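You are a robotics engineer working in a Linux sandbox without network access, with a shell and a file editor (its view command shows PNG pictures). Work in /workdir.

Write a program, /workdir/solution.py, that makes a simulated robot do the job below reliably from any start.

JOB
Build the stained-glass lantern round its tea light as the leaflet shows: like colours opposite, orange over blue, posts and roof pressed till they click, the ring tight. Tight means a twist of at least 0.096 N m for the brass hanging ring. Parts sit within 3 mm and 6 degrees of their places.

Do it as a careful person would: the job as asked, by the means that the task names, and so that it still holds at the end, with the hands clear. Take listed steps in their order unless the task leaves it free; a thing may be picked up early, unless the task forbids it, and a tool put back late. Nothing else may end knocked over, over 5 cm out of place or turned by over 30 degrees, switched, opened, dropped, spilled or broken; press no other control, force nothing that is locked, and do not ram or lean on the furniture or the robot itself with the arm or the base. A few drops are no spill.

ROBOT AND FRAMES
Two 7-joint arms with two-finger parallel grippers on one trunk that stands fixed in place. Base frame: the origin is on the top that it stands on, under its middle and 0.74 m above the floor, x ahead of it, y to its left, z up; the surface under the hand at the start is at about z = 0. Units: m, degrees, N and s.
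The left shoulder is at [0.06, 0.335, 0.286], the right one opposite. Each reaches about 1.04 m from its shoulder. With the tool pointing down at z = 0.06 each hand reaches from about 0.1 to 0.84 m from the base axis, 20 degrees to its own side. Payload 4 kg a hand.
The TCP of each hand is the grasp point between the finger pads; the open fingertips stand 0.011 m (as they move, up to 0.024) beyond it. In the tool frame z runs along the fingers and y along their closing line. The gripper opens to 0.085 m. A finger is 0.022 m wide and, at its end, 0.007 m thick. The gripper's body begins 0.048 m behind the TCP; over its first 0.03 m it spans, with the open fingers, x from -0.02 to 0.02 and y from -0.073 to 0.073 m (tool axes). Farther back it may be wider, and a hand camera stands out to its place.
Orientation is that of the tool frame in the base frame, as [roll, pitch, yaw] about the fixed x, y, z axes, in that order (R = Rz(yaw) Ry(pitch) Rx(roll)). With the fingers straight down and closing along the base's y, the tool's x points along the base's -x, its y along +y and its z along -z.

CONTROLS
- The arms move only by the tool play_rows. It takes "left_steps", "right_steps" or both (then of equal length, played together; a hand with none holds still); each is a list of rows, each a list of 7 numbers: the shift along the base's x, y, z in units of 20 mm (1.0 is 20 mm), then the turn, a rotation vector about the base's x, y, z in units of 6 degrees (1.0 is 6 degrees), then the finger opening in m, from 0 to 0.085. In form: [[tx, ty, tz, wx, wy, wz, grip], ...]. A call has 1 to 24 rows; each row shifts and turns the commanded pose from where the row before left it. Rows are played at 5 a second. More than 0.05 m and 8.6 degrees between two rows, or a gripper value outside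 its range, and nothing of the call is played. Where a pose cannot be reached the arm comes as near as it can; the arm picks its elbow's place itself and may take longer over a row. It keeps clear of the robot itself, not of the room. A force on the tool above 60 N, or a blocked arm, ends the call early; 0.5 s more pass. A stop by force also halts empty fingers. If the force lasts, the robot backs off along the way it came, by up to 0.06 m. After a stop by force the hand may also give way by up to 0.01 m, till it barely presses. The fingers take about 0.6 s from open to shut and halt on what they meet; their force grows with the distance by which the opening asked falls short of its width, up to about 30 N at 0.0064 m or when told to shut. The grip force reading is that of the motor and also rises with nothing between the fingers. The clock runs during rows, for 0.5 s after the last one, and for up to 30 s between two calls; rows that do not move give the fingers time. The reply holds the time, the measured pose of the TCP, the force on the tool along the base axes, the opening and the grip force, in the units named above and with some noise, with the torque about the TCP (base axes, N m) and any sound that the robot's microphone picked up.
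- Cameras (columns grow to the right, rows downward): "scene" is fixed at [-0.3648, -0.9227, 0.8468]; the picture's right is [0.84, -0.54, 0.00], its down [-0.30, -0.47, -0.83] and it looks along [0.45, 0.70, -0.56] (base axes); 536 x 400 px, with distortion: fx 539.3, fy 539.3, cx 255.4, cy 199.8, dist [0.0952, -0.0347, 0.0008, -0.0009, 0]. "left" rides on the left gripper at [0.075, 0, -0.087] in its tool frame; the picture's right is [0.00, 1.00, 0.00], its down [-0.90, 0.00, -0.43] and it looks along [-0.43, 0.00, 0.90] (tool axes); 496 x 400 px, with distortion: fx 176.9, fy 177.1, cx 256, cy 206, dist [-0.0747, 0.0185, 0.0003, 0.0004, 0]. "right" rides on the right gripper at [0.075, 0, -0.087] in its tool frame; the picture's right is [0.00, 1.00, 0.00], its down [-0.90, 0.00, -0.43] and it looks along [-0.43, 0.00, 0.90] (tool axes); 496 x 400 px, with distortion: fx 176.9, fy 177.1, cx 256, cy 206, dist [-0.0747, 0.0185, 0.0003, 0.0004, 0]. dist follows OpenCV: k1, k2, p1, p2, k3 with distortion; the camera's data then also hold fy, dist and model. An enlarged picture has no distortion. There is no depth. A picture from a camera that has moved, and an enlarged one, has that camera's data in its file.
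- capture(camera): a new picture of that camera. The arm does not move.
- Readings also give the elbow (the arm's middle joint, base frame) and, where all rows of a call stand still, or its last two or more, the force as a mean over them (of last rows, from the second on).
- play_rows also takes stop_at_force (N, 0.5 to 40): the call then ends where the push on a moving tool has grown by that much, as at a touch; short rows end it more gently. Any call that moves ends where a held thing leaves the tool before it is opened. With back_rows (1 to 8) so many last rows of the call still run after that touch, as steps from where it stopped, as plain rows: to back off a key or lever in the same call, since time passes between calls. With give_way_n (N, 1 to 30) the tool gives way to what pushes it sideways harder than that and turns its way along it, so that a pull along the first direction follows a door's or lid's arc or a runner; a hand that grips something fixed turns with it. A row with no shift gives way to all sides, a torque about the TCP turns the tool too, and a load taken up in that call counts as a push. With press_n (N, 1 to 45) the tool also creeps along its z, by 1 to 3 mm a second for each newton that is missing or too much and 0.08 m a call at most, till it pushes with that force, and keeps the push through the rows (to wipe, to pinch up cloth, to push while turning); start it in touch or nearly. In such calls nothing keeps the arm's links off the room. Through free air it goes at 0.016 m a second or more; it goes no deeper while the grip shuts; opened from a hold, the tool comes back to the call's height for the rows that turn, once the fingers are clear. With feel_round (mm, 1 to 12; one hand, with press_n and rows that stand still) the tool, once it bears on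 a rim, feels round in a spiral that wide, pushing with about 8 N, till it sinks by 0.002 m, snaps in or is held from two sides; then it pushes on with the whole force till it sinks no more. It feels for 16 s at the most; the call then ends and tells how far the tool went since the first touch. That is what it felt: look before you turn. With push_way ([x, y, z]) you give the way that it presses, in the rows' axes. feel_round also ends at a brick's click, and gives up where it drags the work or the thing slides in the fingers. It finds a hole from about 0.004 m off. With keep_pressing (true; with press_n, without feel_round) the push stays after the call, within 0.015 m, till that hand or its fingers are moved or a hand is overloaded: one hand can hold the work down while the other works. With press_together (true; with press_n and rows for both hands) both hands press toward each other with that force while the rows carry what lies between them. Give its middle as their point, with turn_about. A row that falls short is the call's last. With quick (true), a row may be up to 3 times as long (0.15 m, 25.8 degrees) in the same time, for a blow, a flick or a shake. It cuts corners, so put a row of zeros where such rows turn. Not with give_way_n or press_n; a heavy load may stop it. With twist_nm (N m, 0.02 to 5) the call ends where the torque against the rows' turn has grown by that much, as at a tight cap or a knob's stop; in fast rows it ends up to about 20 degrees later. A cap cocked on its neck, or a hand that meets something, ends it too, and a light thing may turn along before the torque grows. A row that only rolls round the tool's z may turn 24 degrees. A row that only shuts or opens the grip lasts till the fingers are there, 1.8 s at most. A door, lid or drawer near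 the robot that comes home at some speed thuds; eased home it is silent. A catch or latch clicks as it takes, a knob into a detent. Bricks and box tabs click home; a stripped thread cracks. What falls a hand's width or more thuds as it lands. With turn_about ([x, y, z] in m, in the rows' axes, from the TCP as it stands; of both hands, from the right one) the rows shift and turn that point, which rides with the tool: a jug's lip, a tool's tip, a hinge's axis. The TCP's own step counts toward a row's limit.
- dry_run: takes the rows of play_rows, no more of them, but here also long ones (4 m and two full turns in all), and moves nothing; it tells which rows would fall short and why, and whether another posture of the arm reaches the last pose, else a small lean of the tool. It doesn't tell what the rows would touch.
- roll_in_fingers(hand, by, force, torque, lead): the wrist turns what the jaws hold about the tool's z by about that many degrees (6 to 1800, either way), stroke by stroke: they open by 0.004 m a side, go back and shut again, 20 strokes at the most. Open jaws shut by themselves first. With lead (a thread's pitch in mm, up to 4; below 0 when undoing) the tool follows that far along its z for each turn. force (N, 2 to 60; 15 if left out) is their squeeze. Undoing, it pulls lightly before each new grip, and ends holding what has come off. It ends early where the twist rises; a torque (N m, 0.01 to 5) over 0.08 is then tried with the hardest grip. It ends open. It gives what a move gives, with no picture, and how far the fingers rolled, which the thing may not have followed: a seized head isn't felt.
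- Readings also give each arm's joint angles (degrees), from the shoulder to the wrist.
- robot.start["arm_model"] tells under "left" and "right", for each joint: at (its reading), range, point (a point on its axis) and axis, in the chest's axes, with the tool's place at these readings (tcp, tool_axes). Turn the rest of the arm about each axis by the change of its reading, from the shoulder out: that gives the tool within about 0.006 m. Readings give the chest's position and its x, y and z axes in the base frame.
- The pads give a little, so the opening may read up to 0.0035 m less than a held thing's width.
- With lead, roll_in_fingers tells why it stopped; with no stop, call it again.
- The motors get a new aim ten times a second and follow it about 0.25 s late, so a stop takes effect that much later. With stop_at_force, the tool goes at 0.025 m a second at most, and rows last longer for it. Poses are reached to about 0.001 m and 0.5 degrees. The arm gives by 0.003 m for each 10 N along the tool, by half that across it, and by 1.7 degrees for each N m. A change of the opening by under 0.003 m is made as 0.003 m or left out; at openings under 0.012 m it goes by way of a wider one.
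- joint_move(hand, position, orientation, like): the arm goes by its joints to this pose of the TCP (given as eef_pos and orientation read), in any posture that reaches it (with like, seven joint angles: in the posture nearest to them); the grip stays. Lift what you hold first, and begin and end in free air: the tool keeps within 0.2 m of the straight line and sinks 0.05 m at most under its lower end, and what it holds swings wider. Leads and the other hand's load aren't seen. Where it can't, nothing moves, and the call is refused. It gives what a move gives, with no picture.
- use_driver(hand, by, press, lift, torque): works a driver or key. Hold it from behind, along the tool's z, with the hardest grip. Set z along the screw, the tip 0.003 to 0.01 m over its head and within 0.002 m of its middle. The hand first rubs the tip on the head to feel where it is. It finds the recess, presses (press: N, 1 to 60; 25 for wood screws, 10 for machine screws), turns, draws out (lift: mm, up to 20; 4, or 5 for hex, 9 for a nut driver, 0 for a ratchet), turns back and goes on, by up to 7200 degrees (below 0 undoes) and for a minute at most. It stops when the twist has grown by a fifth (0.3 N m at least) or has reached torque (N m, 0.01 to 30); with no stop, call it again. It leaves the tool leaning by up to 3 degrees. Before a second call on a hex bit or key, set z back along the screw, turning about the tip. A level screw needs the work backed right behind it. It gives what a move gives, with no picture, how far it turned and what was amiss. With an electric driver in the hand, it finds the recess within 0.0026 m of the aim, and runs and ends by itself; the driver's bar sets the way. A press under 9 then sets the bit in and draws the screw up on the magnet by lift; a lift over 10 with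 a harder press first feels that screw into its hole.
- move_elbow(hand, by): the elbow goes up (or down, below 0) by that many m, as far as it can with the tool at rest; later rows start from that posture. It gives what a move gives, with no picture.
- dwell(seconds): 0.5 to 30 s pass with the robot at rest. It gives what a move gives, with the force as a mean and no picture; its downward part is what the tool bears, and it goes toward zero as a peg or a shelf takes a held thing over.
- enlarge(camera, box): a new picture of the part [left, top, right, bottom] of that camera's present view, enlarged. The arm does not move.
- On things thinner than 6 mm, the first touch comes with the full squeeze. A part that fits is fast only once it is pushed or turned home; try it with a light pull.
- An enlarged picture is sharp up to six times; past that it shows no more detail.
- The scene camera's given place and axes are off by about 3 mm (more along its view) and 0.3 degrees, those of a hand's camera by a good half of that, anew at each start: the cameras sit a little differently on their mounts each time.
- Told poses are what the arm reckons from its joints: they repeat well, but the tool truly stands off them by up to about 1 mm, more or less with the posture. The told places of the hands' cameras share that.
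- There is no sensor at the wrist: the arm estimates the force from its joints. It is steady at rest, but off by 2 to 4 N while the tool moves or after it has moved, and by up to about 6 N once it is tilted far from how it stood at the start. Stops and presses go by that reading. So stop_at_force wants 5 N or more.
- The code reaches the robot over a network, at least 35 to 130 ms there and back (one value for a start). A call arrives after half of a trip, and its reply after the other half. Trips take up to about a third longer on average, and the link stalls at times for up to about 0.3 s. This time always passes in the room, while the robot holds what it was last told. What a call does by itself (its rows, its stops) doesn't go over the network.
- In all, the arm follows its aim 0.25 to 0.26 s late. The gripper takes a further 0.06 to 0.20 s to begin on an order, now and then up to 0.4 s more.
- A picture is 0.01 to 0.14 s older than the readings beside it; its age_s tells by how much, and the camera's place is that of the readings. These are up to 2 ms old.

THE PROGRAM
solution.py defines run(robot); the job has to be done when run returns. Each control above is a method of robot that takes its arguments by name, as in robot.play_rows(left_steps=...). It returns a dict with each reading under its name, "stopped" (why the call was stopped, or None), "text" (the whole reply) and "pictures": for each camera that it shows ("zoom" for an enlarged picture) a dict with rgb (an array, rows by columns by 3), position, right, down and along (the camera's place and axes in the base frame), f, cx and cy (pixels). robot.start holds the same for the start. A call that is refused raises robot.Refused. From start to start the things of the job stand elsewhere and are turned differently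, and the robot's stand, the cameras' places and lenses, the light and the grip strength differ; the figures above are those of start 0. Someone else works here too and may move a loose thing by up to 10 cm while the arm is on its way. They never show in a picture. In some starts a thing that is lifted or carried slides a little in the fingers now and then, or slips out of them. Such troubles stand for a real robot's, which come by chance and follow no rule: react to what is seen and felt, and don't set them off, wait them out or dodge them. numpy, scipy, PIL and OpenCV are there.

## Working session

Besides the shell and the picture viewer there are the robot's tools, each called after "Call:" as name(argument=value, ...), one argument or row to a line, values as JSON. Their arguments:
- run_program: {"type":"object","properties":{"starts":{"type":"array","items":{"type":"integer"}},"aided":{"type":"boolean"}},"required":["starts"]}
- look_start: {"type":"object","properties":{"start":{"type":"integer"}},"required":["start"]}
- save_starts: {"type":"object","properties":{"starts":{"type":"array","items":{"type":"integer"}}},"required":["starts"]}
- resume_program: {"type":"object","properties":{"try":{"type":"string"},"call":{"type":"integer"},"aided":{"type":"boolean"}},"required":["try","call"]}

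Start 0 reads:
t: 0.0
left_eef_pos: [0.4383, 0.1389, 0.2651]
left_orientation: [-180.0, 0.0, 179.9]
left_wrist_force: [0.0, 0.0, 0.0]
left_torque: [0.0, 0.0, 0.0]
left_opening: 0.0851
left_finger_force: 0.0
left_joint angles: [-4.8, 24.2, -45.6, 91.7, 18.1, 71.7, 136.0]
left_elbow: [0.2271, 0.3511, 0.6711]
right_eef_pos: [0.4904, -0.235, 0.2803]
right_orientation: [-180.0, 0.1, 179.9]
right_wrist_force: [0.0, 0.0, 0.0]
right_torque: [0.0, 0.0, 0.0]
right_opening: 0.0851
right_finger_force: 0.1
right_joint angles: [-25.8, 31.8, -62.4, 86.4, 28.4, 79.0, 141.4]
right_elbow: [0.251, -0.4321, 0.6472]
chest position: [-0.0001, 0.0, 0.286]
chest axes: [[1.0, 0.0, 0.0], [0.0, 1.0, 0.0], [0.0, 0.0, 1.0]]
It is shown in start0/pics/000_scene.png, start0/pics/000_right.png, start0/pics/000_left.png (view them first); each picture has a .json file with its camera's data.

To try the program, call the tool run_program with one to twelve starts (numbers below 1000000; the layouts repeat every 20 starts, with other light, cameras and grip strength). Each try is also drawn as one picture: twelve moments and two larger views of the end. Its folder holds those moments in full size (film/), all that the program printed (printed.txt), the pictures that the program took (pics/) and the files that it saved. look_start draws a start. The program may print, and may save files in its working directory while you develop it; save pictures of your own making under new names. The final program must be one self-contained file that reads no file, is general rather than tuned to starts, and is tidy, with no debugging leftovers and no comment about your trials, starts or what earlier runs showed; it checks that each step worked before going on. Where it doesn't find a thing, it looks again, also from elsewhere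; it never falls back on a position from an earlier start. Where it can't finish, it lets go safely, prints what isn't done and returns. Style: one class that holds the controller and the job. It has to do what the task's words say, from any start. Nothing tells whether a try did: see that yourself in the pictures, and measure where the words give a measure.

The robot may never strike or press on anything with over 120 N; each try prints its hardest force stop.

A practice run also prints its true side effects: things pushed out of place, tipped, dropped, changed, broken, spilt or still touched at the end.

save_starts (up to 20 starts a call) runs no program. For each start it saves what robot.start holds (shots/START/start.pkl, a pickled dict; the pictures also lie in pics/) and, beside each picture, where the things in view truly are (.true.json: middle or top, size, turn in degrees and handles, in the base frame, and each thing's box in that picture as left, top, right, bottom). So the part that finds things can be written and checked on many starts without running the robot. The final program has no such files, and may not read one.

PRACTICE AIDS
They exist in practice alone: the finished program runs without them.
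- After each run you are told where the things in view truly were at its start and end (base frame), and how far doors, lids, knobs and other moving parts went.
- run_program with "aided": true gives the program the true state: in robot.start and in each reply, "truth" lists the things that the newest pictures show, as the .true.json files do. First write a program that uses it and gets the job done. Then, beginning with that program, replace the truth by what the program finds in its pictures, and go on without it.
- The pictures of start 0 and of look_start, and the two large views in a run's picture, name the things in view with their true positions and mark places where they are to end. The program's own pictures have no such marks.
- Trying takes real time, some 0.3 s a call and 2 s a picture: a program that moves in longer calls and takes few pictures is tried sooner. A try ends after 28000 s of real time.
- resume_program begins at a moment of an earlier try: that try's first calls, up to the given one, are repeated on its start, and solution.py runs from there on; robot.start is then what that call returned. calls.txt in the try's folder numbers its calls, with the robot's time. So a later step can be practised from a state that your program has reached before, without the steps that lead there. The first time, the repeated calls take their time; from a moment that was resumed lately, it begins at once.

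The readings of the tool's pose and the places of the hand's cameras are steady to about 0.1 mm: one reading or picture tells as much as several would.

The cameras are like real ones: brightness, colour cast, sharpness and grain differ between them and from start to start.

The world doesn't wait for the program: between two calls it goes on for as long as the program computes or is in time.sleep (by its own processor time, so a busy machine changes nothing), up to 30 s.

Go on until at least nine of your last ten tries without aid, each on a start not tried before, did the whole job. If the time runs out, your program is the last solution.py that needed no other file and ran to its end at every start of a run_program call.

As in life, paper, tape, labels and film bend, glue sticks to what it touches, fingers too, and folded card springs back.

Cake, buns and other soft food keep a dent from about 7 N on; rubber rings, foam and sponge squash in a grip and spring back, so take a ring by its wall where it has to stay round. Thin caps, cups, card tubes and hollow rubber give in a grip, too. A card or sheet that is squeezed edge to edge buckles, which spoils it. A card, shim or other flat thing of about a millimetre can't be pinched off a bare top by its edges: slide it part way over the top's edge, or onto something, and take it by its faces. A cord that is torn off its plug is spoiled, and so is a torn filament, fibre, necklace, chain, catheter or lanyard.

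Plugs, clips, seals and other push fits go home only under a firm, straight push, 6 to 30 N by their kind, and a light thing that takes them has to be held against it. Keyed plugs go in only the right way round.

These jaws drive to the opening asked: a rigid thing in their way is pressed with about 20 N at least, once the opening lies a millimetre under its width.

```bash
cd /workdir; ls -laR . | head -50; cat start0/pics/*.json; nproc; free -g; python3 -c "import cv2, scipy, numpy; print(cv2.__version__, scipy.__version__, numpy.__version__)"
```

```text
.:
total 16
drwxr-xr-x  4 agent agent 4096 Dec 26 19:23 .
drwxr-xr-x 22 root  root  4096 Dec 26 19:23 ..
drwxr-xr-x  2 agent agent 4096 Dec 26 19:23 pics
drwxr-xr-x  3 agent agent 4096 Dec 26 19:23 start0

./pics:
total 8
drwxr-xr-x 2 agent agent 4096 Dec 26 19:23 .
drwxr-xr-x 4 agent agent 4096 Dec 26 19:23 ..

./start0:
total 12
drwxr-xr-x 3 agent agent 4096 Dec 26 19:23 .
drwxr-xr-x 4 agent agent 4096 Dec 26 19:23 ..
drwxr-xr-x 2 agent agent 4096 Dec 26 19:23 pics

./start0/pics:
total 872
drwxr-xr-x 2 agent agent   4096 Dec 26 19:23 .
drwxr-xr-x 3 agent agent   4096 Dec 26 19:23 ..
-rw-r--r-- 1 agent agent    273 Jan  1  1970 000_left.json
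-rw-r--r-- 1 agent agent 265665 Jan  1  1970 000_left.png
-rw-r--r-- 1 agent agent    273 Jan  1  1970 000_right.json
-rw-r--r-- 1 agent agent 262417 Jan  1  1970 000_right.png
-rw-r--r-- 1 agent agent    276 Jan  1  1970 000_scene.json
-rw-r--r-- 1 agent agent 336898 Jan  1  1970 000_scene.png
{"position": [0.3631, 0.1388, 0.352], "right": [0.0019, 1.0, 0.0001], "down": [0.9018, -0.0018, 0.4322], "along": [0.4322, -0.0007, -0.9018], "f": 176.9, "cx": 256.0, "cy": 206.0, "fy": 177.1, "dist": [-0.0747, 0.0185, 0.0003, 0.0004, 0], "model": "radial", "age_s": 0.038}{"position": [0.4154, -0.2345, 0.3675], "right": [0.0022, 1.0, -0.0001], "down": [0.9014, -0.0019, 0.433], "along": [0.433, -0.001, -0.9014], "f": 176.9, "cx": 256.0, "cy": 206.0, "fy": 177.1, "dist": [-0.0747, 0.0185, 0.0003, 0.0004, 0], "model": "radial", "age_s": 0.022}{"position": [-0.3648, -0.9227, 0.8468], "right": [0.841, -0.5411, 0.0], "down": [-0.3041, -0.4726, -0.8272], "along": [0.4476, 0.6956, -0.562], "f": 539.3, "cx": 255.4, "cy": 199.8, "fy": 539.3, "dist": [0.0952, -0.0347, 0.0008, -0.0009, 0], "model": "radial", "age_s": 0.08}2
               total        used        free      shared  buff/cache   available
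Mem:               3           0           3           0           0           3
Swap:              0           0           0
4.12.0 1.16.1 2.3.5
```

View /workdir/start0/pics/000_scene.png

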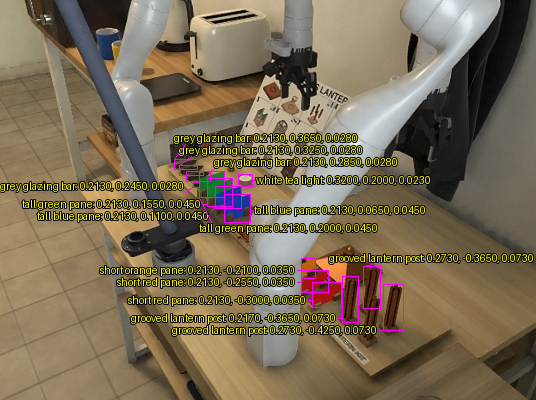

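View /workdir/start0/pics/000_right.png

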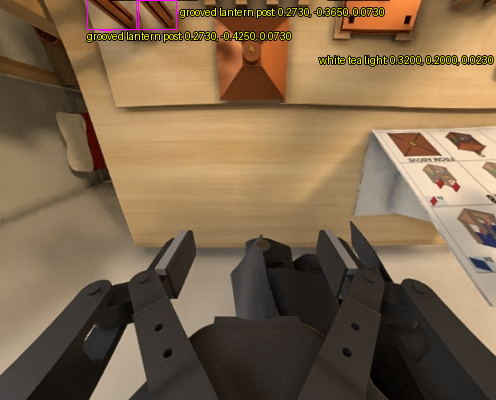

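View /workdir/start0/pics/000_left.png

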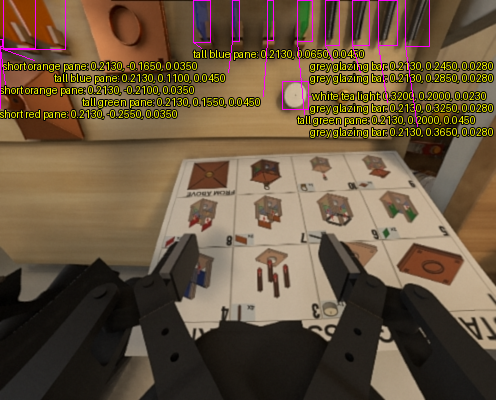

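Call:
save_starts(
  starts=[0,1,2,3,4,5,6,7,8,9,10,11,12,13,14,15,16,17,18,19],
)

```text
shots/0: start.pkl, pics/000_scene.true.json, pics/000_right.true.json, pics/000_left.true.json
shots/1: start.pkl, pics/000_scene.true.json, pics/000_right.true.json, pics/000_left.true.json
shots/2: start.pkl, pics/000_scene.true.json, pics/000_right.true.json, pics/000_left.true.json
shots/3: start.pkl, pics/000_scene.true.json, pics/000_right.true.json, pics/000_left.true.json
shots/4: start.pkl, pics/000_scene.true.json, pics/000_right.true.json, pics/000_left.true.json
shots/5: start.pkl, pics/000_scene.true.json, pics/000_right.true.json, pics/000_left.true.json
shots/6: start.pkl, pics/000_scene.true.json, pics/000_right.true.json, pics/000_left.true.json
shots/7: start.pkl, pics/000_scene.true.json, pics/000_right.true.json, pics/000_left.true.json
shots/8: start.pkl, pics/000_scene.true.json, pics/000_right.true.json, pics/000_left.true.json
shots/9: start.pkl, pics/000_scene.true.json, pics/000_right.true.json, pics/000_left.true.json
shots/10: start.pkl, pics/000_scene.true.json, pics/000_right.true.json, pics/000_left.true.json
shots/11: start.pkl, pics/000_scene.true.json, pics/000_right.true.json, pics/000_left.true.json
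shots/12: start.pkl, pics/000_scene.true.json, pics/000_right.true.json, pics/000_left.true.json
shots/13: start.pkl, pics/000_scene.true.json, pics/000_right.true.json, pics/000_left.true.json
shots/14: start.pkl, pics/000_scene.true.json, pics/000_right.true.json, pics/000_left.true.json
shots/15: start.pkl, pics/000_scene.true.json, pics/000_right.true.json, pics/000_left.true.json
shots/16: start.pkl, pics/000_scene.true.json, pics/000_right.true.json, pics/000_left.true.json
shots/17: start.pkl, pics/000_scene.true.json, pics/000_right.true.json, pics/000_left.true.json
shots/18: start.pkl, pics/000_scene.true.json, pics/000_right.true.json, pics/000_left.true.json
shots/19: start.pkl, pics/000_scene.true.json, pics/000_right.true.json, pics/000_left.true.json
```

Call:
look_start(
  start=1,
)

```text
t: 0.0
left_eef_pos: [0.4331, 0.1527, 0.3161]
left_orientation: [-179.9, 0.0, 179.9]
left_wrist_force: [0.0, 0.0, 0.0]
left_torque: [0.0, 0.0, 0.0]
left_opening: 0.0851
left_finger_force: 0.0
left_joint angles: [1.9, 17.4, -31.7, 86.9, 9.1, 78.3, 145.8]
left_elbow: [0.183, 0.3318, 0.688]
right_eef_pos: [0.4831, -0.2495, 0.3026]
right_orientation: [180.0, 0.1, -180.0]
right_wrist_force: [0.0, 0.0, 0.0]
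right_torque: [0.0, 0.0, 0.0]
right_opening: 0.0851
right_finger_force: 0.2
right_joint angles: [-31.5, 33.3, -71.5, 85.1, 31.6, 84.1, 139.7]
right_elbow: [0.248, -0.4562, 0.6411]
chest position: [-0.0001, -0.0001, 0.286]
chest axes: [[1.0, 0.0, 0.0], [0.0, 1.0, 0.0], [0.0, 0.0, 1.0]]
pictures: runs/002_start1/pics/000_scene.png, runs/002_start1/pics/000_right.png, runs/002_start1/pics/000_left.png
```

```bash
cd /workdir; for s in 0 1 2; do echo == $s; for c in scene left right; do echo $c; python3 -c "
import json
d=json.load(open('shots/$s/pics/000_$c.true.json'))
if isinstance(d,dict):
    for k,v in d.items():
        if isinstance(v,list):
            print(k)
            for x in v: print('  ',x)
        else: print(k,v)
else:
    for x in d: print(x)
"; done; done; python3 -c "
import pickle
d=pickle.load(open('shots/0/start.pkl','rb'))
for k,v in d.items():
    if k!='pictures': print(k, v)
for c,p in d['pictures'].items():
    print(c, {k:(v if k!='rgb' else v.shape) for k,v in p.items()})
"
```

```text
== 0
scene
time_s 0.0
things
   {'name': 'white tea light', 'centre': [0.32, 0.2, 0.023], 'size': [0.038, 0.038, 0.016], 'yaw': -90.0, 'tilt': 0, 'foot_top_z': [0.015, 0.031], 'box': [238, 174, 252, 186]}
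   {'name': 'tall blue pane', 'centre': [0.213, 0.065, 0.045], 'size': [0.076, 0.003, 0.06], 'yaw': 0.0, 'tilt': 0, 'foot_top_z': [0.015, 0.075], 'box': [224, 194, 250, 222]}
   {'name': 'grey glazing bar', 'centre': [0.213, 0.245, 0.028], 'size': [0.076, 0.007, 0.01], 'yaw': 0.0, 'tilt': 0, 'foot_top_z': [0.023, 0.033], 'box': [193, 182, 199, 187]}
   {'name': 'short orange pane', 'centre': [0.213, -0.165, 0.035], 'size': [0.076, 0.003, 0.04], 'yaw': 0.0, 'tilt': 0, 'foot_top_z': [0.015, 0.055]}
   {'name': 'tall blue pane', 'centre': [0.213, 0.11, 0.045], 'size': [0.076, 0.003, 0.06], 'yaw': 0.0, 'tilt': 0, 'foot_top_z': [0.015, 0.075], 'box': [215, 186, 241, 208]}
   {'name': 'grey glazing bar', 'centre': [0.213, 0.285, 0.028], 'size': [0.076, 0.007, 0.01], 'yaw': 0.0, 'tilt': 0, 'foot_top_z': [0.023, 0.033], 'box': [186, 171, 210, 181]}
   {'name': 'short orange pane', 'centre': [0.213, -0.21, 0.035], 'size': [0.076, 0.003, 0.04], 'yaw': 0.0, 'tilt': 0, 'foot_top_z': [0.015, 0.055], 'box': [301, 258, 315, 278]}
   {'name': 'tall green pane', 'centre': [0.213, 0.155, 0.045], 'size': [0.076, 0.003, 0.06], 'yaw': 0.0, 'tilt': 0, 'foot_top_z': [0.015, 0.075], 'box': [207, 178, 232, 206]}
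   {'name': 'grey glazing bar', 'centre': [0.213, 0.325, 0.028], 'size': [0.076, 0.007, 0.01], 'yaw': 0.0, 'tilt': 0, 'foot_top_z': [0.023, 0.033], 'box': [179, 165, 203, 175]}
   {'name': 'short red pane', 'centre': [0.213, -0.255, 0.035], 'size': [0.076, 0.003, 0.04], 'yaw': 0.0, 'tilt': 0, 'foot_top_z': [0.015, 0.055], 'box': [301, 270, 328, 292]}
   {'name': 'tall green pane', 'centre': [0.213, 0.2, 0.045], 'size': [0.076, 0.003, 0.06], 'yaw': 0.0, 'tilt': 0, 'foot_top_z': [0.015, 0.075], 'box': [199, 171, 224, 197]}
   {'name': 'grey glazing bar', 'centre': [0.213, 0.365, 0.028], 'size': [0.076, 0.007, 0.01], 'yaw': 0.0, 'tilt': 0, 'foot_top_z': [0.023, 0.033], 'box': [174, 159, 197, 169]}
   {'name': 'short red pane', 'centre': [0.213, -0.3, 0.035], 'size': [0.076, 0.003, 0.04], 'yaw': 0.0, 'tilt': 0, 'foot_top_z': [0.015, 0.055], 'box': [312, 282, 341, 307]}
   {'name': 'grooved lantern post', 'centre': [0.273, -0.365, 0.073], 'size': [0.016, 0.016, 0.112], 'yaw': -90.0, 'tilt': 0, 'foot_top_z': [0.017, 0.129], 'box': [363, 266, 380, 308]}
   {'name': 'grooved lantern post', 'centre': [0.273, -0.425, 0.073], 'size': [0.016, 0.016, 0.112], 'yaw': -90.0, 'tilt': 0, 'foot_top_z': [0.017, 0.129], 'box': [383, 284, 403, 330]}
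   {'name': 'grooved lantern post', 'centre': [0.217, -0.365, 0.073], 'size': [0.016, 0.016, 0.112], 'yaw': -90.0, 'tilt': 0, 'foot_top_z': [0.017, 0.129], 'box': [342, 276, 358, 322]}
left
time_s 0.0
things
   {'name': 'white tea light', 'centre': [0.32, 0.2, 0.023], 'size': [0.038, 0.038, 0.016], 'yaw': -90.0, 'tilt': 0, 'foot_top_z': [0.015, 0.031], 'box': [282, 81, 308, 109]}
   {'name': 'tall blue pane', 'centre': [0.213, 0.065, 0.045], 'size': [0.076, 0.003, 0.06], 'yaw': 0.0, 'tilt': 0, 'foot_top_z': [0.015, 0.075], 'box': [193, 0, 210, 42]}
   {'name': 'grey glazing bar', 'centre': [0.213, 0.245, 0.028], 'size': [0.076, 0.007, 0.01], 'yaw': 0.0, 'tilt': 0, 'foot_top_z': [0.023, 0.033], 'box': [325, 0, 339, 45]}
   {'name': 'short orange pane', 'centre': [0.213, -0.165, 0.035], 'size': [0.076, 0.003, 0.04], 'yaw': 0.0, 'tilt': 0, 'foot_top_z': [0.015, 0.055], 'box': [3, -11, 65, 49]}
   {'name': 'tall blue pane', 'centre': [0.213, 0.11, 0.045], 'size': [0.076, 0.003, 0.06], 'yaw': 0.0, 'tilt': 0, 'foot_top_z': [0.015, 0.075], 'box': [232, 0, 239, 41]}
   {'name': 'grey glazing bar', 'centre': [0.213, 0.285, 0.028], 'size': [0.076, 0.007, 0.01], 'yaw': 0.0, 'tilt': 0, 'foot_top_z': [0.023, 0.033], 'box': [352, 0, 369, 45]}
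   {'name': 'short orange pane', 'centre': [0.213, -0.21, 0.035], 'size': [0.076, 0.003, 0.04], 'yaw': 0.0, 'tilt': 0, 'foot_top_z': [0.015, 0.055], 'box': [-24, -17, 35, 48]}
   {'name': 'tall green pane', 'centre': [0.213, 0.155, 0.045], 'size': [0.076, 0.003, 0.06], 'yaw': 0.0, 'tilt': 0, 'foot_top_z': [0.015, 0.075], 'box': [267, 0, 273, 40]}
   {'name': 'grey glazing bar', 'centre': [0.213, 0.325, 0.028], 'size': [0.076, 0.007, 0.01], 'yaw': 0.0, 'tilt': 0, 'foot_top_z': [0.023, 0.033], 'box': [378, 0, 397, 45]}
   {'name': 'short red pane', 'centre': [0.213, -0.255, 0.035], 'size': [0.076, 0.003, 0.04], 'yaw': 0.0, 'tilt': 0, 'foot_top_z': [0.015, 0.055], 'box': [-13, 39, 2, 46]}
   {'name': 'tall green pane', 'centre': [0.213, 0.2, 0.045], 'size': [0.076, 0.003, 0.06], 'yaw': 0.0, 'tilt': 0, 'foot_top_z': [0.015, 0.075], 'box': [297, 0, 312, 41]}
   {'name': 'grey glazing bar', 'centre': [0.213, 0.365, 0.028], 'size': [0.076, 0.007, 0.01], 'yaw': 0.0, 'tilt': 0, 'foot_top_z': [0.023, 0.033], 'box': [405, -2, 429, 46]}
   {'name': 'short red pane', 'centre': [0.213, -0.3, 0.035], 'size': [0.076, 0.003, 0.04], 'yaw': 0.0, 'tilt': 0, 'foot_top_z': [0.015, 0.055]}
   {'name': 'grooved lantern post', 'centre': [0.273, -0.365, 0.073], 'size': [0.016, 0.016, 0.112], 'yaw': -90.0, 'tilt': 0, 'foot_top_z': [0.017, 0.129]}
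   {'name': 'grooved lantern post', 'centre': [0.273, -0.425, 0.073], 'size': [0.016, 0.016, 0.112], 'yaw': -90.0, 'tilt': 0, 'foot_top_z': [0.017, 0.129]}
   {'name': 'grooved lantern post', 'centre': [0.217, -0.365, 0.073], 'size': [0.016, 0.016, 0.112], 'yaw': -90.0, 'tilt': 0, 'foot_top_z': [0.017, 0.129]}
right
time_s 0.0
things
   {'name': 'white tea light', 'centre': [0.32, 0.2, 0.023], 'size': [0.038, 0.038, 0.016], 'yaw': -90.0, 'tilt': 0, 'foot_top_z': [0.015, 0.031], 'box': [503, 45, 525, 77]}
   {'name': 'tall blue pane', 'centre': [0.213, 0.065, 0.045], 'size': [0.076, 0.003, 0.06], 'yaw': 0.0, 'tilt': 0, 'foot_top_z': [0.015, 0.075]}
   {'name': 'grey glazing bar', 'centre': [0.213, 0.245, 0.028], 'size': [0.076, 0.007, 0.01], 'yaw': 0.0, 'tilt': 0, 'foot_top_z': [0.023, 0.033]}
   {'name': 'short orange pane', 'centre': [0.213, -0.165, 0.035], 'size': [0.076, 0.003, 0.04], 'yaw': 0.0, 'tilt': 0, 'foot_top_z': [0.015, 0.055]}
   {'name': 'tall blue pane', 'centre': [0.213, 0.11, 0.045], 'size': [0.076, 0.003, 0.06], 'yaw': 0.0, 'tilt': 0, 'foot_top_z': [0.015, 0.075]}
   {'name': 'grey glazing bar', 'centre': [0.213, 0.285, 0.028], 'size': [0.076, 0.007, 0.01], 'yaw': 0.0, 'tilt': 0, 'foot_top_z': [0.023, 0.033]}
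   {'name': 'short orange pane', 'centre': [0.213, -0.21, 0.035], 'size': [0.076, 0.003, 0.04], 'yaw': 0.0, 'tilt': 0, 'foot_top_z': [0.015, 0.055]}
   {'name': 'tall green pane', 'centre': [0.213, 0.155, 0.045], 'size': [0.076, 0.003, 0.06], 'yaw': 0.0, 'tilt': 0, 'foot_top_z': [0.015, 0.075]}
   {'name': 'grey glazing bar', 'centre': [0.213, 0.325, 0.028], 'size': [0.076, 0.007, 0.01], 'yaw': 0.0, 'tilt': 0, 'foot_top_z': [0.023, 0.033]}
   {'name': 'short red pane', 'centre': [0.213, -0.255, 0.035], 'size': [0.076, 0.003, 0.04], 'yaw': 0.0, 'tilt': 0, 'foot_top_z': [0.015, 0.055]}
   {'name': 'tall green pane', 'centre': [0.213, 0.2, 0.045], 'size': [0.076, 0.003, 0.06], 'yaw': 0.0, 'tilt': 0, 'foot_top_z': [0.015, 0.075]}
   {'name': 'grey glazing bar', 'centre': [0.213, 0.365, 0.028], 'size': [0.076, 0.007, 0.01], 'yaw': 0.0, 'tilt': 0, 'foot_top_z': [0.023, 0.033]}
   {'name': 'short red pane', 'centre': [0.213, -0.3, 0.035], 'size': [0.076, 0.003, 0.04], 'yaw': 0.0, 'tilt': 0, 'foot_top_z': [0.015, 0.055]}
   {'name': 'grooved lantern post', 'centre': [0.273, -0.365, 0.073], 'size': [0.016, 0.016, 0.112], 'yaw': -90.0, 'tilt': 0, 'foot_top_z': [0.017, 0.129], 'box': [138, 0, 176, 29]}
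   {'name': 'grooved lantern post', 'centre': [0.273, -0.425, 0.073], 'size': [0.016, 0.016, 0.112], 'yaw': -90.0, 'tilt': 0, 'foot_top_z': [0.017, 0.129], 'box': [87, -1, 136, 29]}
   {'name': 'grooved lantern post', 'centre': [0.217, -0.365, 0.073], 'size': [0.016, 0.016, 0.112], 'yaw': -90.0, 'tilt': 0, 'foot_top_z': [0.017, 0.129]}
== 1
scene
time_s 0.0
things
   {'name': 'white tea light', 'centre': [0.32, 0.2, 0.023], 'size': [0.038, 0.038, 0.016], 'yaw': -90.0, 'tilt': 0, 'foot_top_z': [0.015, 0.031], 'box': [196, 246, 208, 258]}
   {'name': 'tall blue pane', 'centre': [0.213, 0.065, 0.045], 'size': [0.076, 0.003, 0.06], 'yaw': 0.0, 'tilt': 0, 'foot_top_z': [0.015, 0.075]}
   {'name': 'grey glazing bar', 'centre': [0.213, 0.245, 0.028], 'size': [0.076, 0.007, 0.01], 'yaw': 0.0, 'tilt': 0, 'foot_top_z': [0.023, 0.033], 'box': [214, 265, 237, 276]}
   {'name': 'short orange pane', 'centre': [0.213, -0.165, 0.035], 'size': [0.076, 0.003, 0.04], 'yaw': 0.0, 'tilt': 0, 'foot_top_z': [0.015, 0.055], 'box': [276, 190, 297, 206]}
   {'name': 'tall blue pane', 'centre': [0.213, 0.11, 0.045], 'size': [0.076, 0.003, 0.06], 'yaw': 0.0, 'tilt': 0, 'foot_top_z': [0.015, 0.075]}
   {'name': 'grey glazing bar', 'centre': [0.213, 0.285, 0.028], 'size': [0.076, 0.007, 0.01], 'yaw': 0.0, 'tilt': 0, 'foot_top_z': [0.023, 0.033], 'box': [207, 273, 231, 285]}
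   {'name': 'short orange pane', 'centre': [0.213, -0.21, 0.035], 'size': [0.076, 0.003, 0.04], 'yaw': 0.0, 'tilt': 0, 'foot_top_z': [0.015, 0.055], 'box': [281, 183, 302, 199]}
   {'name': 'tall green pane', 'centre': [0.213, 0.155, 0.045], 'size': [0.076, 0.003, 0.06], 'yaw': 0.0, 'tilt': 0, 'foot_top_z': [0.015, 0.075], 'box': [229, 236, 243, 252]}
   {'name': 'grey glazing bar', 'centre': [0.213, 0.325, 0.028], 'size': [0.076, 0.007, 0.01], 'yaw': 0.0, 'tilt': 0, 'foot_top_z': [0.023, 0.033], 'box': [198, 282, 223, 294]}
   {'name': 'short red pane', 'centre': [0.213, -0.255, 0.035], 'size': [0.076, 0.003, 0.04], 'yaw': 0.0, 'tilt': 0, 'foot_top_z': [0.015, 0.055], 'box': [287, 178, 307, 190]}
   {'name': 'tall green pane', 'centre': [0.213, 0.2, 0.045], 'size': [0.076, 0.003, 0.06], 'yaw': 0.0, 'tilt': 0, 'foot_top_z': [0.015, 0.075], 'box': [222, 245, 244, 267]}
   {'name': 'grey glazing bar', 'centre': [0.213, 0.365, 0.028], 'size': [0.076, 0.007, 0.01], 'yaw': 0.0, 'tilt': 0, 'foot_top_z': [0.023, 0.033], 'box': [206, 296, 216, 303]}
   {'name': 'short red pane', 'centre': [0.213, -0.3, 0.035], 'size': [0.076, 0.003, 0.04], 'yaw': 0.0, 'tilt': 0, 'foot_top_z': [0.015, 0.055], 'box': [292, 172, 312, 184]}
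   {'name': 'grooved lantern post', 'centre': [0.273, -0.365, 0.073], 'size': [0.016, 0.016, 0.112], 'yaw': -90.0, 'tilt': 0, 'foot_top_z': [0.017, 0.129], 'box': [291, 143, 298, 170]}
   {'name': 'grooved lantern post', 'centre': [0.273, -0.425, 0.073], 'size': [0.016, 0.016, 0.112], 'yaw': -90.0, 'tilt': 0, 'foot_top_z': [0.017, 0.129], 'box': [297, 136, 305, 164]}
   {'name': 'grooved lantern post', 'centre': [0.217, -0.365, 0.073], 'size': [0.016, 0.016, 0.112], 'yaw': -90.0, 'tilt': 0, 'foot_top_z': [0.017, 0.129], 'box': [305, 147, 312, 174]}
left
time_s 0.0
things
   {'name': 'white tea light', 'centre': [0.32, 0.2, 0.023], 'size': [0.038, 0.038, 0.016], 'yaw': -90.0, 'tilt': 0, 'foot_top_z': [0.015, 0.031], 'box': [270, 89, 291, 113]}
   {'name': 'tall blue pane', 'centre': [0.213, 0.065, 0.045], 'size': [0.076, 0.003, 0.06], 'yaw': 0.0, 'tilt': 0, 'foot_top_z': [0.015, 0.075], 'box': [189, 0, 207, 57]}
   {'name': 'grey glazing bar', 'centre': [0.213, 0.245, 0.028], 'size': [0.076, 0.007, 0.01], 'yaw': 0.0, 'tilt': 0, 'foot_top_z': [0.023, 0.033], 'box': [305, 0, 318, 58]}
   {'name': 'short orange pane', 'centre': [0.213, -0.165, 0.035], 'size': [0.076, 0.003, 0.04], 'yaw': 0.0, 'tilt': 0, 'foot_top_z': [0.015, 0.055], 'box': [30, -7, 83, 63]}
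   {'name': 'tall blue pane', 'centre': [0.213, 0.11, 0.045], 'size': [0.076, 0.003, 0.06], 'yaw': 0.0, 'tilt': 0, 'foot_top_z': [0.015, 0.075], 'box': [222, 0, 232, 56]}
   {'name': 'grey glazing bar', 'centre': [0.213, 0.285, 0.028], 'size': [0.076, 0.007, 0.01], 'yaw': 0.0, 'tilt': 0, 'foot_top_z': [0.023, 0.033], 'box': [328, 0, 343, 59]}
   {'name': 'short orange pane', 'centre': [0.213, -0.21, 0.035], 'size': [0.076, 0.003, 0.04], 'yaw': 0.0, 'tilt': 0, 'foot_top_z': [0.015, 0.055], 'box': [-12, -14, 58, 63]}
   {'name': 'tall green pane', 'centre': [0.213, 0.155, 0.045], 'size': [0.076, 0.003, 0.06], 'yaw': 0.0, 'tilt': 0, 'foot_top_z': [0.015, 0.075], 'box': [255, 0, 258, 56]}
   {'name': 'grey glazing bar', 'centre': [0.213, 0.325, 0.028], 'size': [0.076, 0.007, 0.01], 'yaw': 0.0, 'tilt': 0, 'foot_top_z': [0.023, 0.033], 'box': [350, 0, 369, 60]}
   {'name': 'short red pane', 'centre': [0.213, -0.255, 0.035], 'size': [0.076, 0.003, 0.04], 'yaw': 0.0, 'tilt': 0, 'foot_top_z': [0.015, 0.055], 'box': [-24, -17, 33, 62]}
   {'name': 'tall green pane', 'centre': [0.213, 0.2, 0.045], 'size': [0.076, 0.003, 0.06], 'yaw': 0.0, 'tilt': 0, 'foot_top_z': [0.015, 0.075], 'box': [281, 0, 291, 56]}
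   {'name': 'grey glazing bar', 'centre': [0.213, 0.365, 0.028], 'size': [0.076, 0.007, 0.01], 'yaw': 0.0, 'tilt': 0, 'foot_top_z': [0.023, 0.033], 'box': [372, 0, 394, 61]}
   {'name': 'short red pane', 'centre': [0.213, -0.3, 0.035], 'size': [0.076, 0.003, 0.04], 'yaw': 0.0, 'tilt': 0, 'foot_top_z': [0.015, 0.055], 'box': [-13, 39, 4, 60]}
   {'name': 'grooved lantern post', 'centre': [0.273, -0.365, 0.073], 'size': [0.016, 0.016, 0.112], 'yaw': -90.0, 'tilt': 0, 'foot_top_z': [0.017, 0.129]}
   {'name': 'grooved lantern post', 'centre': [0.273, -0.425, 0.073], 'size': [0.016, 0.016, 0.112], 'yaw': -90.0, 'tilt': 0, 'foot_top_z': [0.017, 0.129]}
   {'name': 'grooved lantern post', 'centre': [0.217, -0.365, 0.073], 'size': [0.016, 0.016, 0.112], 'yaw': -90.0, 'tilt': 0, 'foot_top_z': [0.017, 0.129]}
right
time_s 0.0
things
   {'name': 'white tea light', 'centre': [0.32, 0.2, 0.023], 'size': [0.038, 0.038, 0.016], 'yaw': -90.0, 'tilt': 0, 'foot_top_z': [0.015, 0.031], 'box': [490, 56, 524, 88]}
   {'name': 'tall blue pane', 'centre': [0.213, 0.065, 0.045], 'size': [0.076, 0.003, 0.06], 'yaw': 0.0, 'tilt': 0, 'foot_top_z': [0.015, 0.075], 'box': [447, -10, 502, 21]}
   {'name': 'grey glazing bar', 'centre': [0.213, 0.245, 0.028], 'size': [0.076, 0.007, 0.01], 'yaw': 0.0, 'tilt': 0, 'foot_top_z': [0.023, 0.033]}
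   {'name': 'short orange pane', 'centre': [0.213, -0.165, 0.035], 'size': [0.076, 0.003, 0.04], 'yaw': 0.0, 'tilt': 0, 'foot_top_z': [0.015, 0.055], 'box': [307, 0, 317, 19]}
   {'name': 'tall blue pane', 'centre': [0.213, 0.11, 0.045], 'size': [0.076, 0.003, 0.06], 'yaw': 0.0, 'tilt': 0, 'foot_top_z': [0.015, 0.075], 'box': [477, -17, 537, 19]}
   {'name': 'grey glazing bar', 'centre': [0.213, 0.285, 0.028], 'size': [0.076, 0.007, 0.01], 'yaw': 0.0, 'tilt': 0, 'foot_top_z': [0.023, 0.033]}
   {'name': 'short orange pane', 'centre': [0.213, -0.21, 0.035], 'size': [0.076, 0.003, 0.04], 'yaw': 0.0, 'tilt': 0, 'foot_top_z': [0.015, 0.055], 'box': [279, 0, 285, 18]}
   {'name': 'tall green pane', 'centre': [0.213, 0.155, 0.045], 'size': [0.076, 0.003, 0.06], 'yaw': 0.0, 'tilt': 0, 'foot_top_z': [0.015, 0.075], 'box': [511, 2, 533, 15]}
   {'name': 'grey glazing bar', 'centre': [0.213, 0.325, 0.028], 'size': [0.076, 0.007, 0.01], 'yaw': 0.0, 'tilt': 0, 'foot_top_z': [0.023, 0.033]}
   {'name': 'short red pane', 'centre': [0.213, -0.255, 0.035], 'size': [0.076, 0.003, 0.04], 'yaw': 0.0, 'tilt': 0, 'foot_top_z': [0.015, 0.055], 'box': [252, 0, 254, 18]}
   {'name': 'tall green pane', 'centre': [0.213, 0.2, 0.045], 'size': [0.076, 0.003, 0.06], 'yaw': 0.0, 'tilt': 0, 'foot_top_z': [0.015, 0.075]}
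   {'name': 'grey glazing bar', 'centre': [0.213, 0.365, 0.028], 'size': [0.076, 0.007, 0.01], 'yaw': 0.0, 'tilt': 0, 'foot_top_z': [0.023, 0.033]}
   {'name': 'short red pane', 'centre': [0.213, -0.3, 0.035], 'size': [0.076, 0.003, 0.04], 'yaw': 0.0, 'tilt': 0, 'foot_top_z': [0.015, 0.055], 'box': [219, 0, 227, 19]}
   {'name': 'grooved lantern post', 'centre': [0.273, -0.365, 0.073], 'size': [0.016, 0.016, 0.112], 'yaw': -90.0, 'tilt': 0, 'foot_top_z': [0.017, 0.129], 'box': [145, 0, 192, 44]}
   {'name': 'grooved lantern post', 'centre': [0.273, -0.425, 0.073], 'size': [0.016, 0.016, 0.112], 'yaw': -90.0, 'tilt': 0, 'foot_top_z': [0.017, 0.129], 'box': [90, -1, 157, 45]}
   {'name': 'grooved lantern post', 'centre': [0.217, -0.365, 0.073], 'size': [0.016, 0.016, 0.112], 'yaw': -90.0, 'tilt': 0, 'foot_top_z': [0.017, 0.129]}
== 2
scene
time_s 0.0
things
   {'name': 'white tea light', 'centre': [0.32, 0.2, 0.023], 'size': [0.038, 0.038, 0.016], 'yaw': -90.0, 'tilt': 0, 'foot_top_z': [0.015, 0.031], 'box': [249, 170, 259, 180]}
   {'name': 'tall blue pane', 'centre': [0.213, 0.065, 0.045], 'size': [0.076, 0.003, 0.06], 'yaw': 0.0, 'tilt': 0, 'foot_top_z': [0.015, 0.075], 'box': [239, 192, 259, 211]}
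   {'name': 'grey glazing bar', 'centre': [0.213, 0.245, 0.028], 'size': [0.076, 0.007, 0.01], 'yaw': 0.0, 'tilt': 0, 'foot_top_z': [0.023, 0.033], 'box': [213, 173, 230, 183]}
   {'name': 'short orange pane', 'centre': [0.213, -0.165, 0.035], 'size': [0.076, 0.003, 0.04], 'yaw': 0.0, 'tilt': 0, 'foot_top_z': [0.015, 0.055]}
   {'name': 'tall blue pane', 'centre': [0.213, 0.11, 0.045], 'size': [0.076, 0.003, 0.06], 'yaw': 0.0, 'tilt': 0, 'foot_top_z': [0.015, 0.075], 'box': [232, 185, 251, 206]}
   {'name': 'grey glazing bar', 'centre': [0.213, 0.285, 0.028], 'size': [0.076, 0.007, 0.01], 'yaw': 0.0, 'tilt': 0, 'foot_top_z': [0.023, 0.033], 'box': [207, 168, 226, 177]}
   {'name': 'short orange pane', 'centre': [0.213, -0.21, 0.035], 'size': [0.076, 0.003, 0.04], 'yaw': 0.0, 'tilt': 0, 'foot_top_z': [0.015, 0.055]}
   {'name': 'tall green pane', 'centre': [0.213, 0.155, 0.045], 'size': [0.076, 0.003, 0.06], 'yaw': 0.0, 'tilt': 0, 'foot_top_z': [0.015, 0.075], 'box': [225, 178, 245, 195]}
   {'name': 'grey glazing bar', 'centre': [0.213, 0.325, 0.028], 'size': [0.076, 0.007, 0.01], 'yaw': 0.0, 'tilt': 0, 'foot_top_z': [0.023, 0.033], 'box': [202, 162, 220, 171]}
   {'name': 'short red pane', 'centre': [0.213, -0.255, 0.035], 'size': [0.076, 0.003, 0.04], 'yaw': 0.0, 'tilt': 0, 'foot_top_z': [0.015, 0.055], 'box': [298, 256, 317, 272]}
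   {'name': 'tall green pane', 'centre': [0.213, 0.2, 0.045], 'size': [0.076, 0.003, 0.06], 'yaw': 0.0, 'tilt': 0, 'foot_top_z': [0.015, 0.075], 'box': [218, 171, 238, 192]}
   {'name': 'grey glazing bar', 'centre': [0.213, 0.365, 0.028], 'size': [0.076, 0.007, 0.01], 'yaw': 0.0, 'tilt': 0, 'foot_top_z': [0.023, 0.033], 'box': [196, 157, 215, 165]}
   {'name': 'short red pane', 'centre': [0.213, -0.3, 0.035], 'size': [0.076, 0.003, 0.04], 'yaw': 0.0, 'tilt': 0, 'foot_top_z': [0.015, 0.055], 'box': [305, 266, 326, 283]}
   {'name': 'grooved lantern post', 'centre': [0.273, -0.365, 0.073], 'size': [0.016, 0.016, 0.112], 'yaw': -90.0, 'tilt': 0, 'foot_top_z': [0.017, 0.129], 'box': [341, 258, 353, 284]}
   {'name': 'grooved lantern post', 'centre': [0.273, -0.425, 0.073], 'size': [0.016, 0.016, 0.112], 'yaw': -90.0, 'tilt': 0, 'foot_top_z': [0.017, 0.129], 'box': [355, 271, 367, 300]}
   {'name': 'grooved lantern post', 'centre': [0.217, -0.365, 0.073], 'size': [0.016, 0.016, 0.112], 'yaw': -90.0, 'tilt': 0, 'foot_top_z': [0.017, 0.129], 'box': [326, 266, 337, 295]}
left
time_s 0.0
things
   {'name': 'white tea light', 'centre': [0.32, 0.2, 0.023], 'size': [0.038, 0.038, 0.016], 'yaw': -90.0, 'tilt': 0, 'foot_top_z': [0.015, 0.031], 'box': [270, 90, 291, 114]}
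   {'name': 'tall blue pane', 'centre': [0.213, 0.065, 0.045], 'size': [0.076, 0.003, 0.06], 'yaw': 0.0, 'tilt': 0, 'foot_top_z': [0.015, 0.075], 'box': [188, 0, 206, 58]}
   {'name': 'grey glazing bar', 'centre': [0.213, 0.245, 0.028], 'size': [0.076, 0.007, 0.01], 'yaw': 0.0, 'tilt': 0, 'foot_top_z': [0.023, 0.033], 'box': [305, 0, 318, 59]}
   {'name': 'short orange pane', 'centre': [0.213, -0.165, 0.035], 'size': [0.076, 0.003, 0.04], 'yaw': 0.0, 'tilt': 0, 'foot_top_z': [0.015, 0.055], 'box': [27, -7, 83, 65]}
   {'name': 'tall blue pane', 'centre': [0.213, 0.11, 0.045], 'size': [0.076, 0.003, 0.06], 'yaw': 0.0, 'tilt': 0, 'foot_top_z': [0.015, 0.075], 'box': [221, 0, 232, 57]}
   {'name': 'grey glazing bar', 'centre': [0.213, 0.285, 0.028], 'size': [0.076, 0.007, 0.01], 'yaw': 0.0, 'tilt': 0, 'foot_top_z': [0.023, 0.033], 'box': [328, 0, 344, 60]}
   {'name': 'short orange pane', 'centre': [0.213, -0.21, 0.035], 'size': [0.076, 0.003, 0.04], 'yaw': 0.0, 'tilt': 0, 'foot_top_z': [0.015, 0.055], 'box': [-14, -15, 58, 65]}
   {'name': 'tall green pane', 'centre': [0.213, 0.155, 0.045], 'size': [0.076, 0.003, 0.06], 'yaw': 0.0, 'tilt': 0, 'foot_top_z': [0.015, 0.075], 'box': [255, 0, 258, 56]}
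   {'name': 'grey glazing bar', 'centre': [0.213, 0.325, 0.028], 'size': [0.076, 0.007, 0.01], 'yaw': 0.0, 'tilt': 0, 'foot_top_z': [0.023, 0.033], 'box': [350, 0, 369, 61]}
   {'name': 'short red pane', 'centre': [0.213, -0.255, 0.035], 'size': [0.076, 0.003, 0.04], 'yaw': 0.0, 'tilt': 0, 'foot_top_z': [0.015, 0.055], 'box': [-23, -15, 32, 64]}
   {'name': 'tall green pane', 'centre': [0.213, 0.2, 0.045], 'size': [0.076, 0.003, 0.06], 'yaw': 0.0, 'tilt': 0, 'foot_top_z': [0.015, 0.075], 'box': [281, 0, 291, 57]}
   {'name': 'grey glazing bar', 'centre': [0.213, 0.365, 0.028], 'size': [0.076, 0.007, 0.01], 'yaw': 0.0, 'tilt': 0, 'foot_top_z': [0.023, 0.033], 'box': [372, 0, 395, 62]}
   {'name': 'short red pane', 'centre': [0.213, -0.3, 0.035], 'size': [0.076, 0.003, 0.04], 'yaw': 0.0, 'tilt': 0, 'foot_top_z': [0.015, 0.055], 'box': [-10, 56, 4, 62]}
   {'name': 'grooved lantern post', 'centre': [0.273, -0.365, 0.073], 'size': [0.016, 0.016, 0.112], 'yaw': -90.0, 'tilt': 0, 'foot_top_z': [0.017, 0.129]}
   {'name': 'grooved lantern post', 'centre': [0.273, -0.425, 0.073], 'size': [0.016, 0.016, 0.112], 'yaw': -90.0, 'tilt': 0, 'foot_top_z': [0.017, 0.129]}
   {'name': 'grooved lantern post', 'centre': [0.217, -0.365, 0.073], 'size': [0.016, 0.016, 0.112], 'yaw': -90.0, 'tilt': 0, 'foot_top_z': [0.017, 0.129]}
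right
time_s 0.0
things
   {'name': 'white tea light', 'centre': [0.32, 0.2, 0.023], 'size': [0.038, 0.038, 0.016], 'yaw': -90.0, 'tilt': 0, 'foot_top_z': [0.015, 0.031], 'box': [500, 82, 521, 108]}
   {'name': 'tall blue pane', 'centre': [0.213, 0.065, 0.045], 'size': [0.076, 0.003, 0.06], 'yaw': 0.0, 'tilt': 0, 'foot_top_z': [0.015, 0.075], 'box': [459, -17, 537, 50]}
   {'name': 'grey glazing bar', 'centre': [0.213, 0.245, 0.028], 'size': [0.076, 0.007, 0.01], 'yaw': 0.0, 'tilt': 0, 'foot_top_z': [0.023, 0.033]}
   {'name': 'short orange pane', 'centre': [0.213, -0.165, 0.035], 'size': [0.076, 0.003, 0.04], 'yaw': 0.0, 'tilt': 0, 'foot_top_z': [0.015, 0.055], 'box': [331, 0, 351, 47]}
   {'name': 'tall blue pane', 'centre': [0.213, 0.11, 0.045], 'size': [0.076, 0.003, 0.06], 'yaw': 0.0, 'tilt': 0, 'foot_top_z': [0.015, 0.075], 'box': [487, 3, 533, 49]}
   {'name': 'grey glazing bar', 'centre': [0.213, 0.285, 0.028], 'size': [0.076, 0.007, 0.01], 'yaw': 0.0, 'tilt': 0, 'foot_top_z': [0.023, 0.033]}
   {'name': 'short orange pane', 'centre': [0.213, -0.21, 0.035], 'size': [0.076, 0.003, 0.04], 'yaw': 0.0, 'tilt': 0, 'foot_top_z': [0.015, 0.055], 'box': [306, 0, 320, 46]}
   {'name': 'tall green pane', 'centre': [0.213, 0.155, 0.045], 'size': [0.076, 0.003, 0.06], 'yaw': 0.0, 'tilt': 0, 'foot_top_z': [0.015, 0.075]}
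   {'name': 'grey glazing bar', 'centre': [0.213, 0.325, 0.028], 'size': [0.076, 0.007, 0.01], 'yaw': 0.0, 'tilt': 0, 'foot_top_z': [0.023, 0.033]}
   {'name': 'short red pane', 'centre': [0.213, -0.255, 0.035], 'size': [0.076, 0.003, 0.04], 'yaw': 0.0, 'tilt': 0, 'foot_top_z': [0.015, 0.055], 'box': [281, 0, 289, 46]}
   {'name': 'tall green pane', 'centre': [0.213, 0.2, 0.045], 'size': [0.076, 0.003, 0.06], 'yaw': 0.0, 'tilt': 0, 'foot_top_z': [0.015, 0.075]}
   {'name': 'grey glazing bar', 'centre': [0.213, 0.365, 0.028], 'size': [0.076, 0.007, 0.01], 'yaw': 0.0, 'tilt': 0, 'foot_top_z': [0.023, 0.033]}
   {'name': 'short red pane', 'centre': [0.213, -0.3, 0.035], 'size': [0.076, 0.003, 0.04], 'yaw': 0.0, 'tilt': 0, 'foot_top_z': [0.015, 0.055], 'box': [255, 0, 258, 45]}
   {'name': 'grooved lantern post', 'centre': [0.273, -0.365, 0.073], 'size': [0.016, 0.016, 0.112], 'yaw': -90.0, 'tilt': 0, 'foot_top_z': [0.017, 0.129], 'box': [195, 25, 225, 67]}
   {'name': 'grooved lantern post', 'centre': [0.273, -0.425, 0.073], 'size': [0.016, 0.016, 0.112], 'yaw': -90.0, 'tilt': 0, 'foot_top_z': [0.017, 0.129], 'box': [146, 25, 192, 69]}
   {'name': 'grooved lantern post', 'centre': [0.217, -0.365, 0.073], 'size': [0.016, 0.016, 0.112], 'yaw': -90.0, 'tilt': 0, 'foot_top_z': [0.017, 0.129], 'box': [201, 0, 223, 27]}
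stopped None
text t: 0.0
left_eef_pos: [0.4383, 0.1389, 0.2651]
left_orientation: [-180.0, 0.0, 179.9]
left_wrist_force: [0.0, 0.0, 0.0]
left_torque: [0.0, 0.0, 0.0]
left_opening: 0.0851
left_finger_force: 0.0
left_joint angles: [-4.8, 24.2, -45.6, 91.7, 18.1, 71.7, 136.0]
left_elbow: [0.2271, 0.3511, 0.6711]
right_eef_pos: [0.4904, -0.235, 0.2803]
right_orientation: [-180.0, 0.1, 179.9]
right_wrist_force: [0.0, 0.0, 0.0]
right_torque: [0.0, 0.0, 0.0]
right_opening: 0.0851
right_finger_force: 0.1
right_joint angles: [-25.8, 31.8, -62.4, 86.4, 28.4, 79.0, 141.4]
right_elbow: [0.251, -0.4321, 0.6472]
chest position: [-0.0001, 0.0, 0.286]
chest axes: [[1.0, 0.0, 0.0], [0.0, 1.0, 0.0], [0.0, 0.0, 1.0]]
t 0.0
left_eef_pos [0.4383, 0.1389, 0.2651]
left_orientation [-180.0, 0.0, 179.9]
left_wrist_force [0.0, 0.0, 0.0]
left_torque [0.0, 0.0, 0.0]
left_opening 0.0851
left_finger_force 0.0
left_joint angles [-4.8, 24.2, -45.6, 91.7, 18.1, 71.7, 136.0]
left_elbow [0.2271, 0.3511, 0.6711]
right_eef_pos [0.4904, -0.235, 0.2803]
right_orientation [-180.0, 0.1, 179.9]
right_wrist_force [0.0, 0.0, 0.0]
right_torque [0.0, 0.0, 0.0]
right_opening 0.0851
right_finger_force 0.1
right_joint angles [-25.8, 31.8, -62.4, 86.4, 28.4, 79.0, 141.4]
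right_elbow [0.251, -0.4321, 0.6472]
chest position [-0.0001, 0.0, 0.286]
chest axes [[1.0, 0.0, 0.0], [0.0, 1.0, 0.0], [0.0, 0.0, 1.0]]
arm_model {'left': {'at': [-4.79, 24.23, -45.62, 91.72, 18.05, 71.67, 136.01], 'range': [[-175.0, 175.0], [-126.0, 126.0], [-175.0, 175.0], [2.0, 145.0], [-175.0, 175.0], [-117.0, 117.0], [-175.0, 175.0]], 'point': [[0.06, 0.33, -0.1283], [0.0596, 0.3354, 0.0], [0.145, 0.3489, 0.1919], [0.2273, 0.3513, 0.3856], [0.3658, 0.209, 0.322], [0.438, 0.139, 0.2887], [0.438, 0.139, 0.1212]], 'axis': [[0.0, 0.0, -1.0], [-0.0834, 0.9965, 0.0], [0.4089, 0.0342, 0.9119], [0.5912, 0.7513, -0.2933], [0.6826, -0.6598, -0.3142], [0.6952, 0.7188, 0.0009], [0.0009, 0.0004, -1.0]], 'slides': [False, False, False, False, False, False, False], 'tcp': [0.4382, 0.139, -0.0208], 'tool_axes': [[-1.0, 0.0009, -0.0009], [0.0009, 1.0, 0.0004], [0.0009, 0.0004, -1.0]]}, 'right': {'at': [-25.76, 31.77, -62.39, 86.37, 28.44, 78.98, 141.44], 'range': [[-175.0, 175.0], [-126.0, 126.0], [-175.0, 175.0], [2.0, 145.0], [-175.0, 175.0], [-117.0, 117.0], [-175.0, 175.0]], 'point': [[0.06, -0.33, -0.1283], [0.0577, -0.3348, 0.0], [0.1547, -0.3887, 0.1789], [0.2514, -0.4321, 0.3607], [0.4085, -0.3, 0.3242], [0.4898, -0.2352, 0.3041], [0.49, -0.235, 0.1366]], 'axis': [[0.0, 0.0, 1.0], [0.4347, 0.9006, 0.0], [-0.4742, 0.2289, -0.8502], [-0.477, 0.7449, 0.4666], [-0.7686, -0.611, 0.1897], [-0.6224, 0.7827, -0.0011], [-0.0018, 0.0, 1.0]], 'slides': [False, False, False, False, False, False, False], 'tcp': [0.4903, -0.235, -0.0054], 'tool_axes': [[-1.0, 0.0011, -0.0018], [0.0011, 1.0, 0.0], [0.0018, 0.0, -1.0]]}}
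scene {'position': array([-0.3648, -0.9227,  0.8468]), 'right': array([ 0.841 , -0.5411,  0.    ]), 'down': array([-0.3041, -0.4726, -0.8272]), 'along': array([ 0.4476,  0.6956, -0.562 ]), 'f': 539.3, 'cx': 255.4, 'cy': 199.8, 'fy': 539.3, 'dist': array([ 0.0952, -0.0347,  0.0008, -0.0009,  0.    ]), 'model': 'radial', 'age_s': 0.08, 'rgb': (400, 536, 3)}
right {'position': array([ 0.4154, -0.2345,  0.3675]), 'right': array([ 2.2e-03,  1.0e+00, -1.0e-04]), 'down': array([ 0.9014, -0.0019,  0.433 ]), 'along': array([ 0.433 , -0.001 , -0.9014]), 'f': 176.9, 'cx': 256.0, 'cy': 206.0, 'fy': 177.1, 'dist': array([-0.0747,  0.0185,  0.0003,  0.0004,  0.    ]), 'model': 'radial', 'age_s': 0.022, 'rgb': (400, 496, 3)}
left {'position': array([0.3631, 0.1388, 0.352 ]), 'right': array([1.9e-03, 1.0e+00, 1.0e-04]), 'down': array([ 0.9018, -0.0018,  0.4322]), 'along': array([ 4.322e-01, -7.000e-04, -9.018e-01]), 'f': 176.9, 'cx': 256.0, 'cy': 206.0, 'fy': 177.1, 'dist': array([-0.0747,  0.0185,  0.0003,  0.0004,  0.    ]), 'model': 'radial', 'age_s': 0.038, 'rgb': (400, 496, 3)}
```

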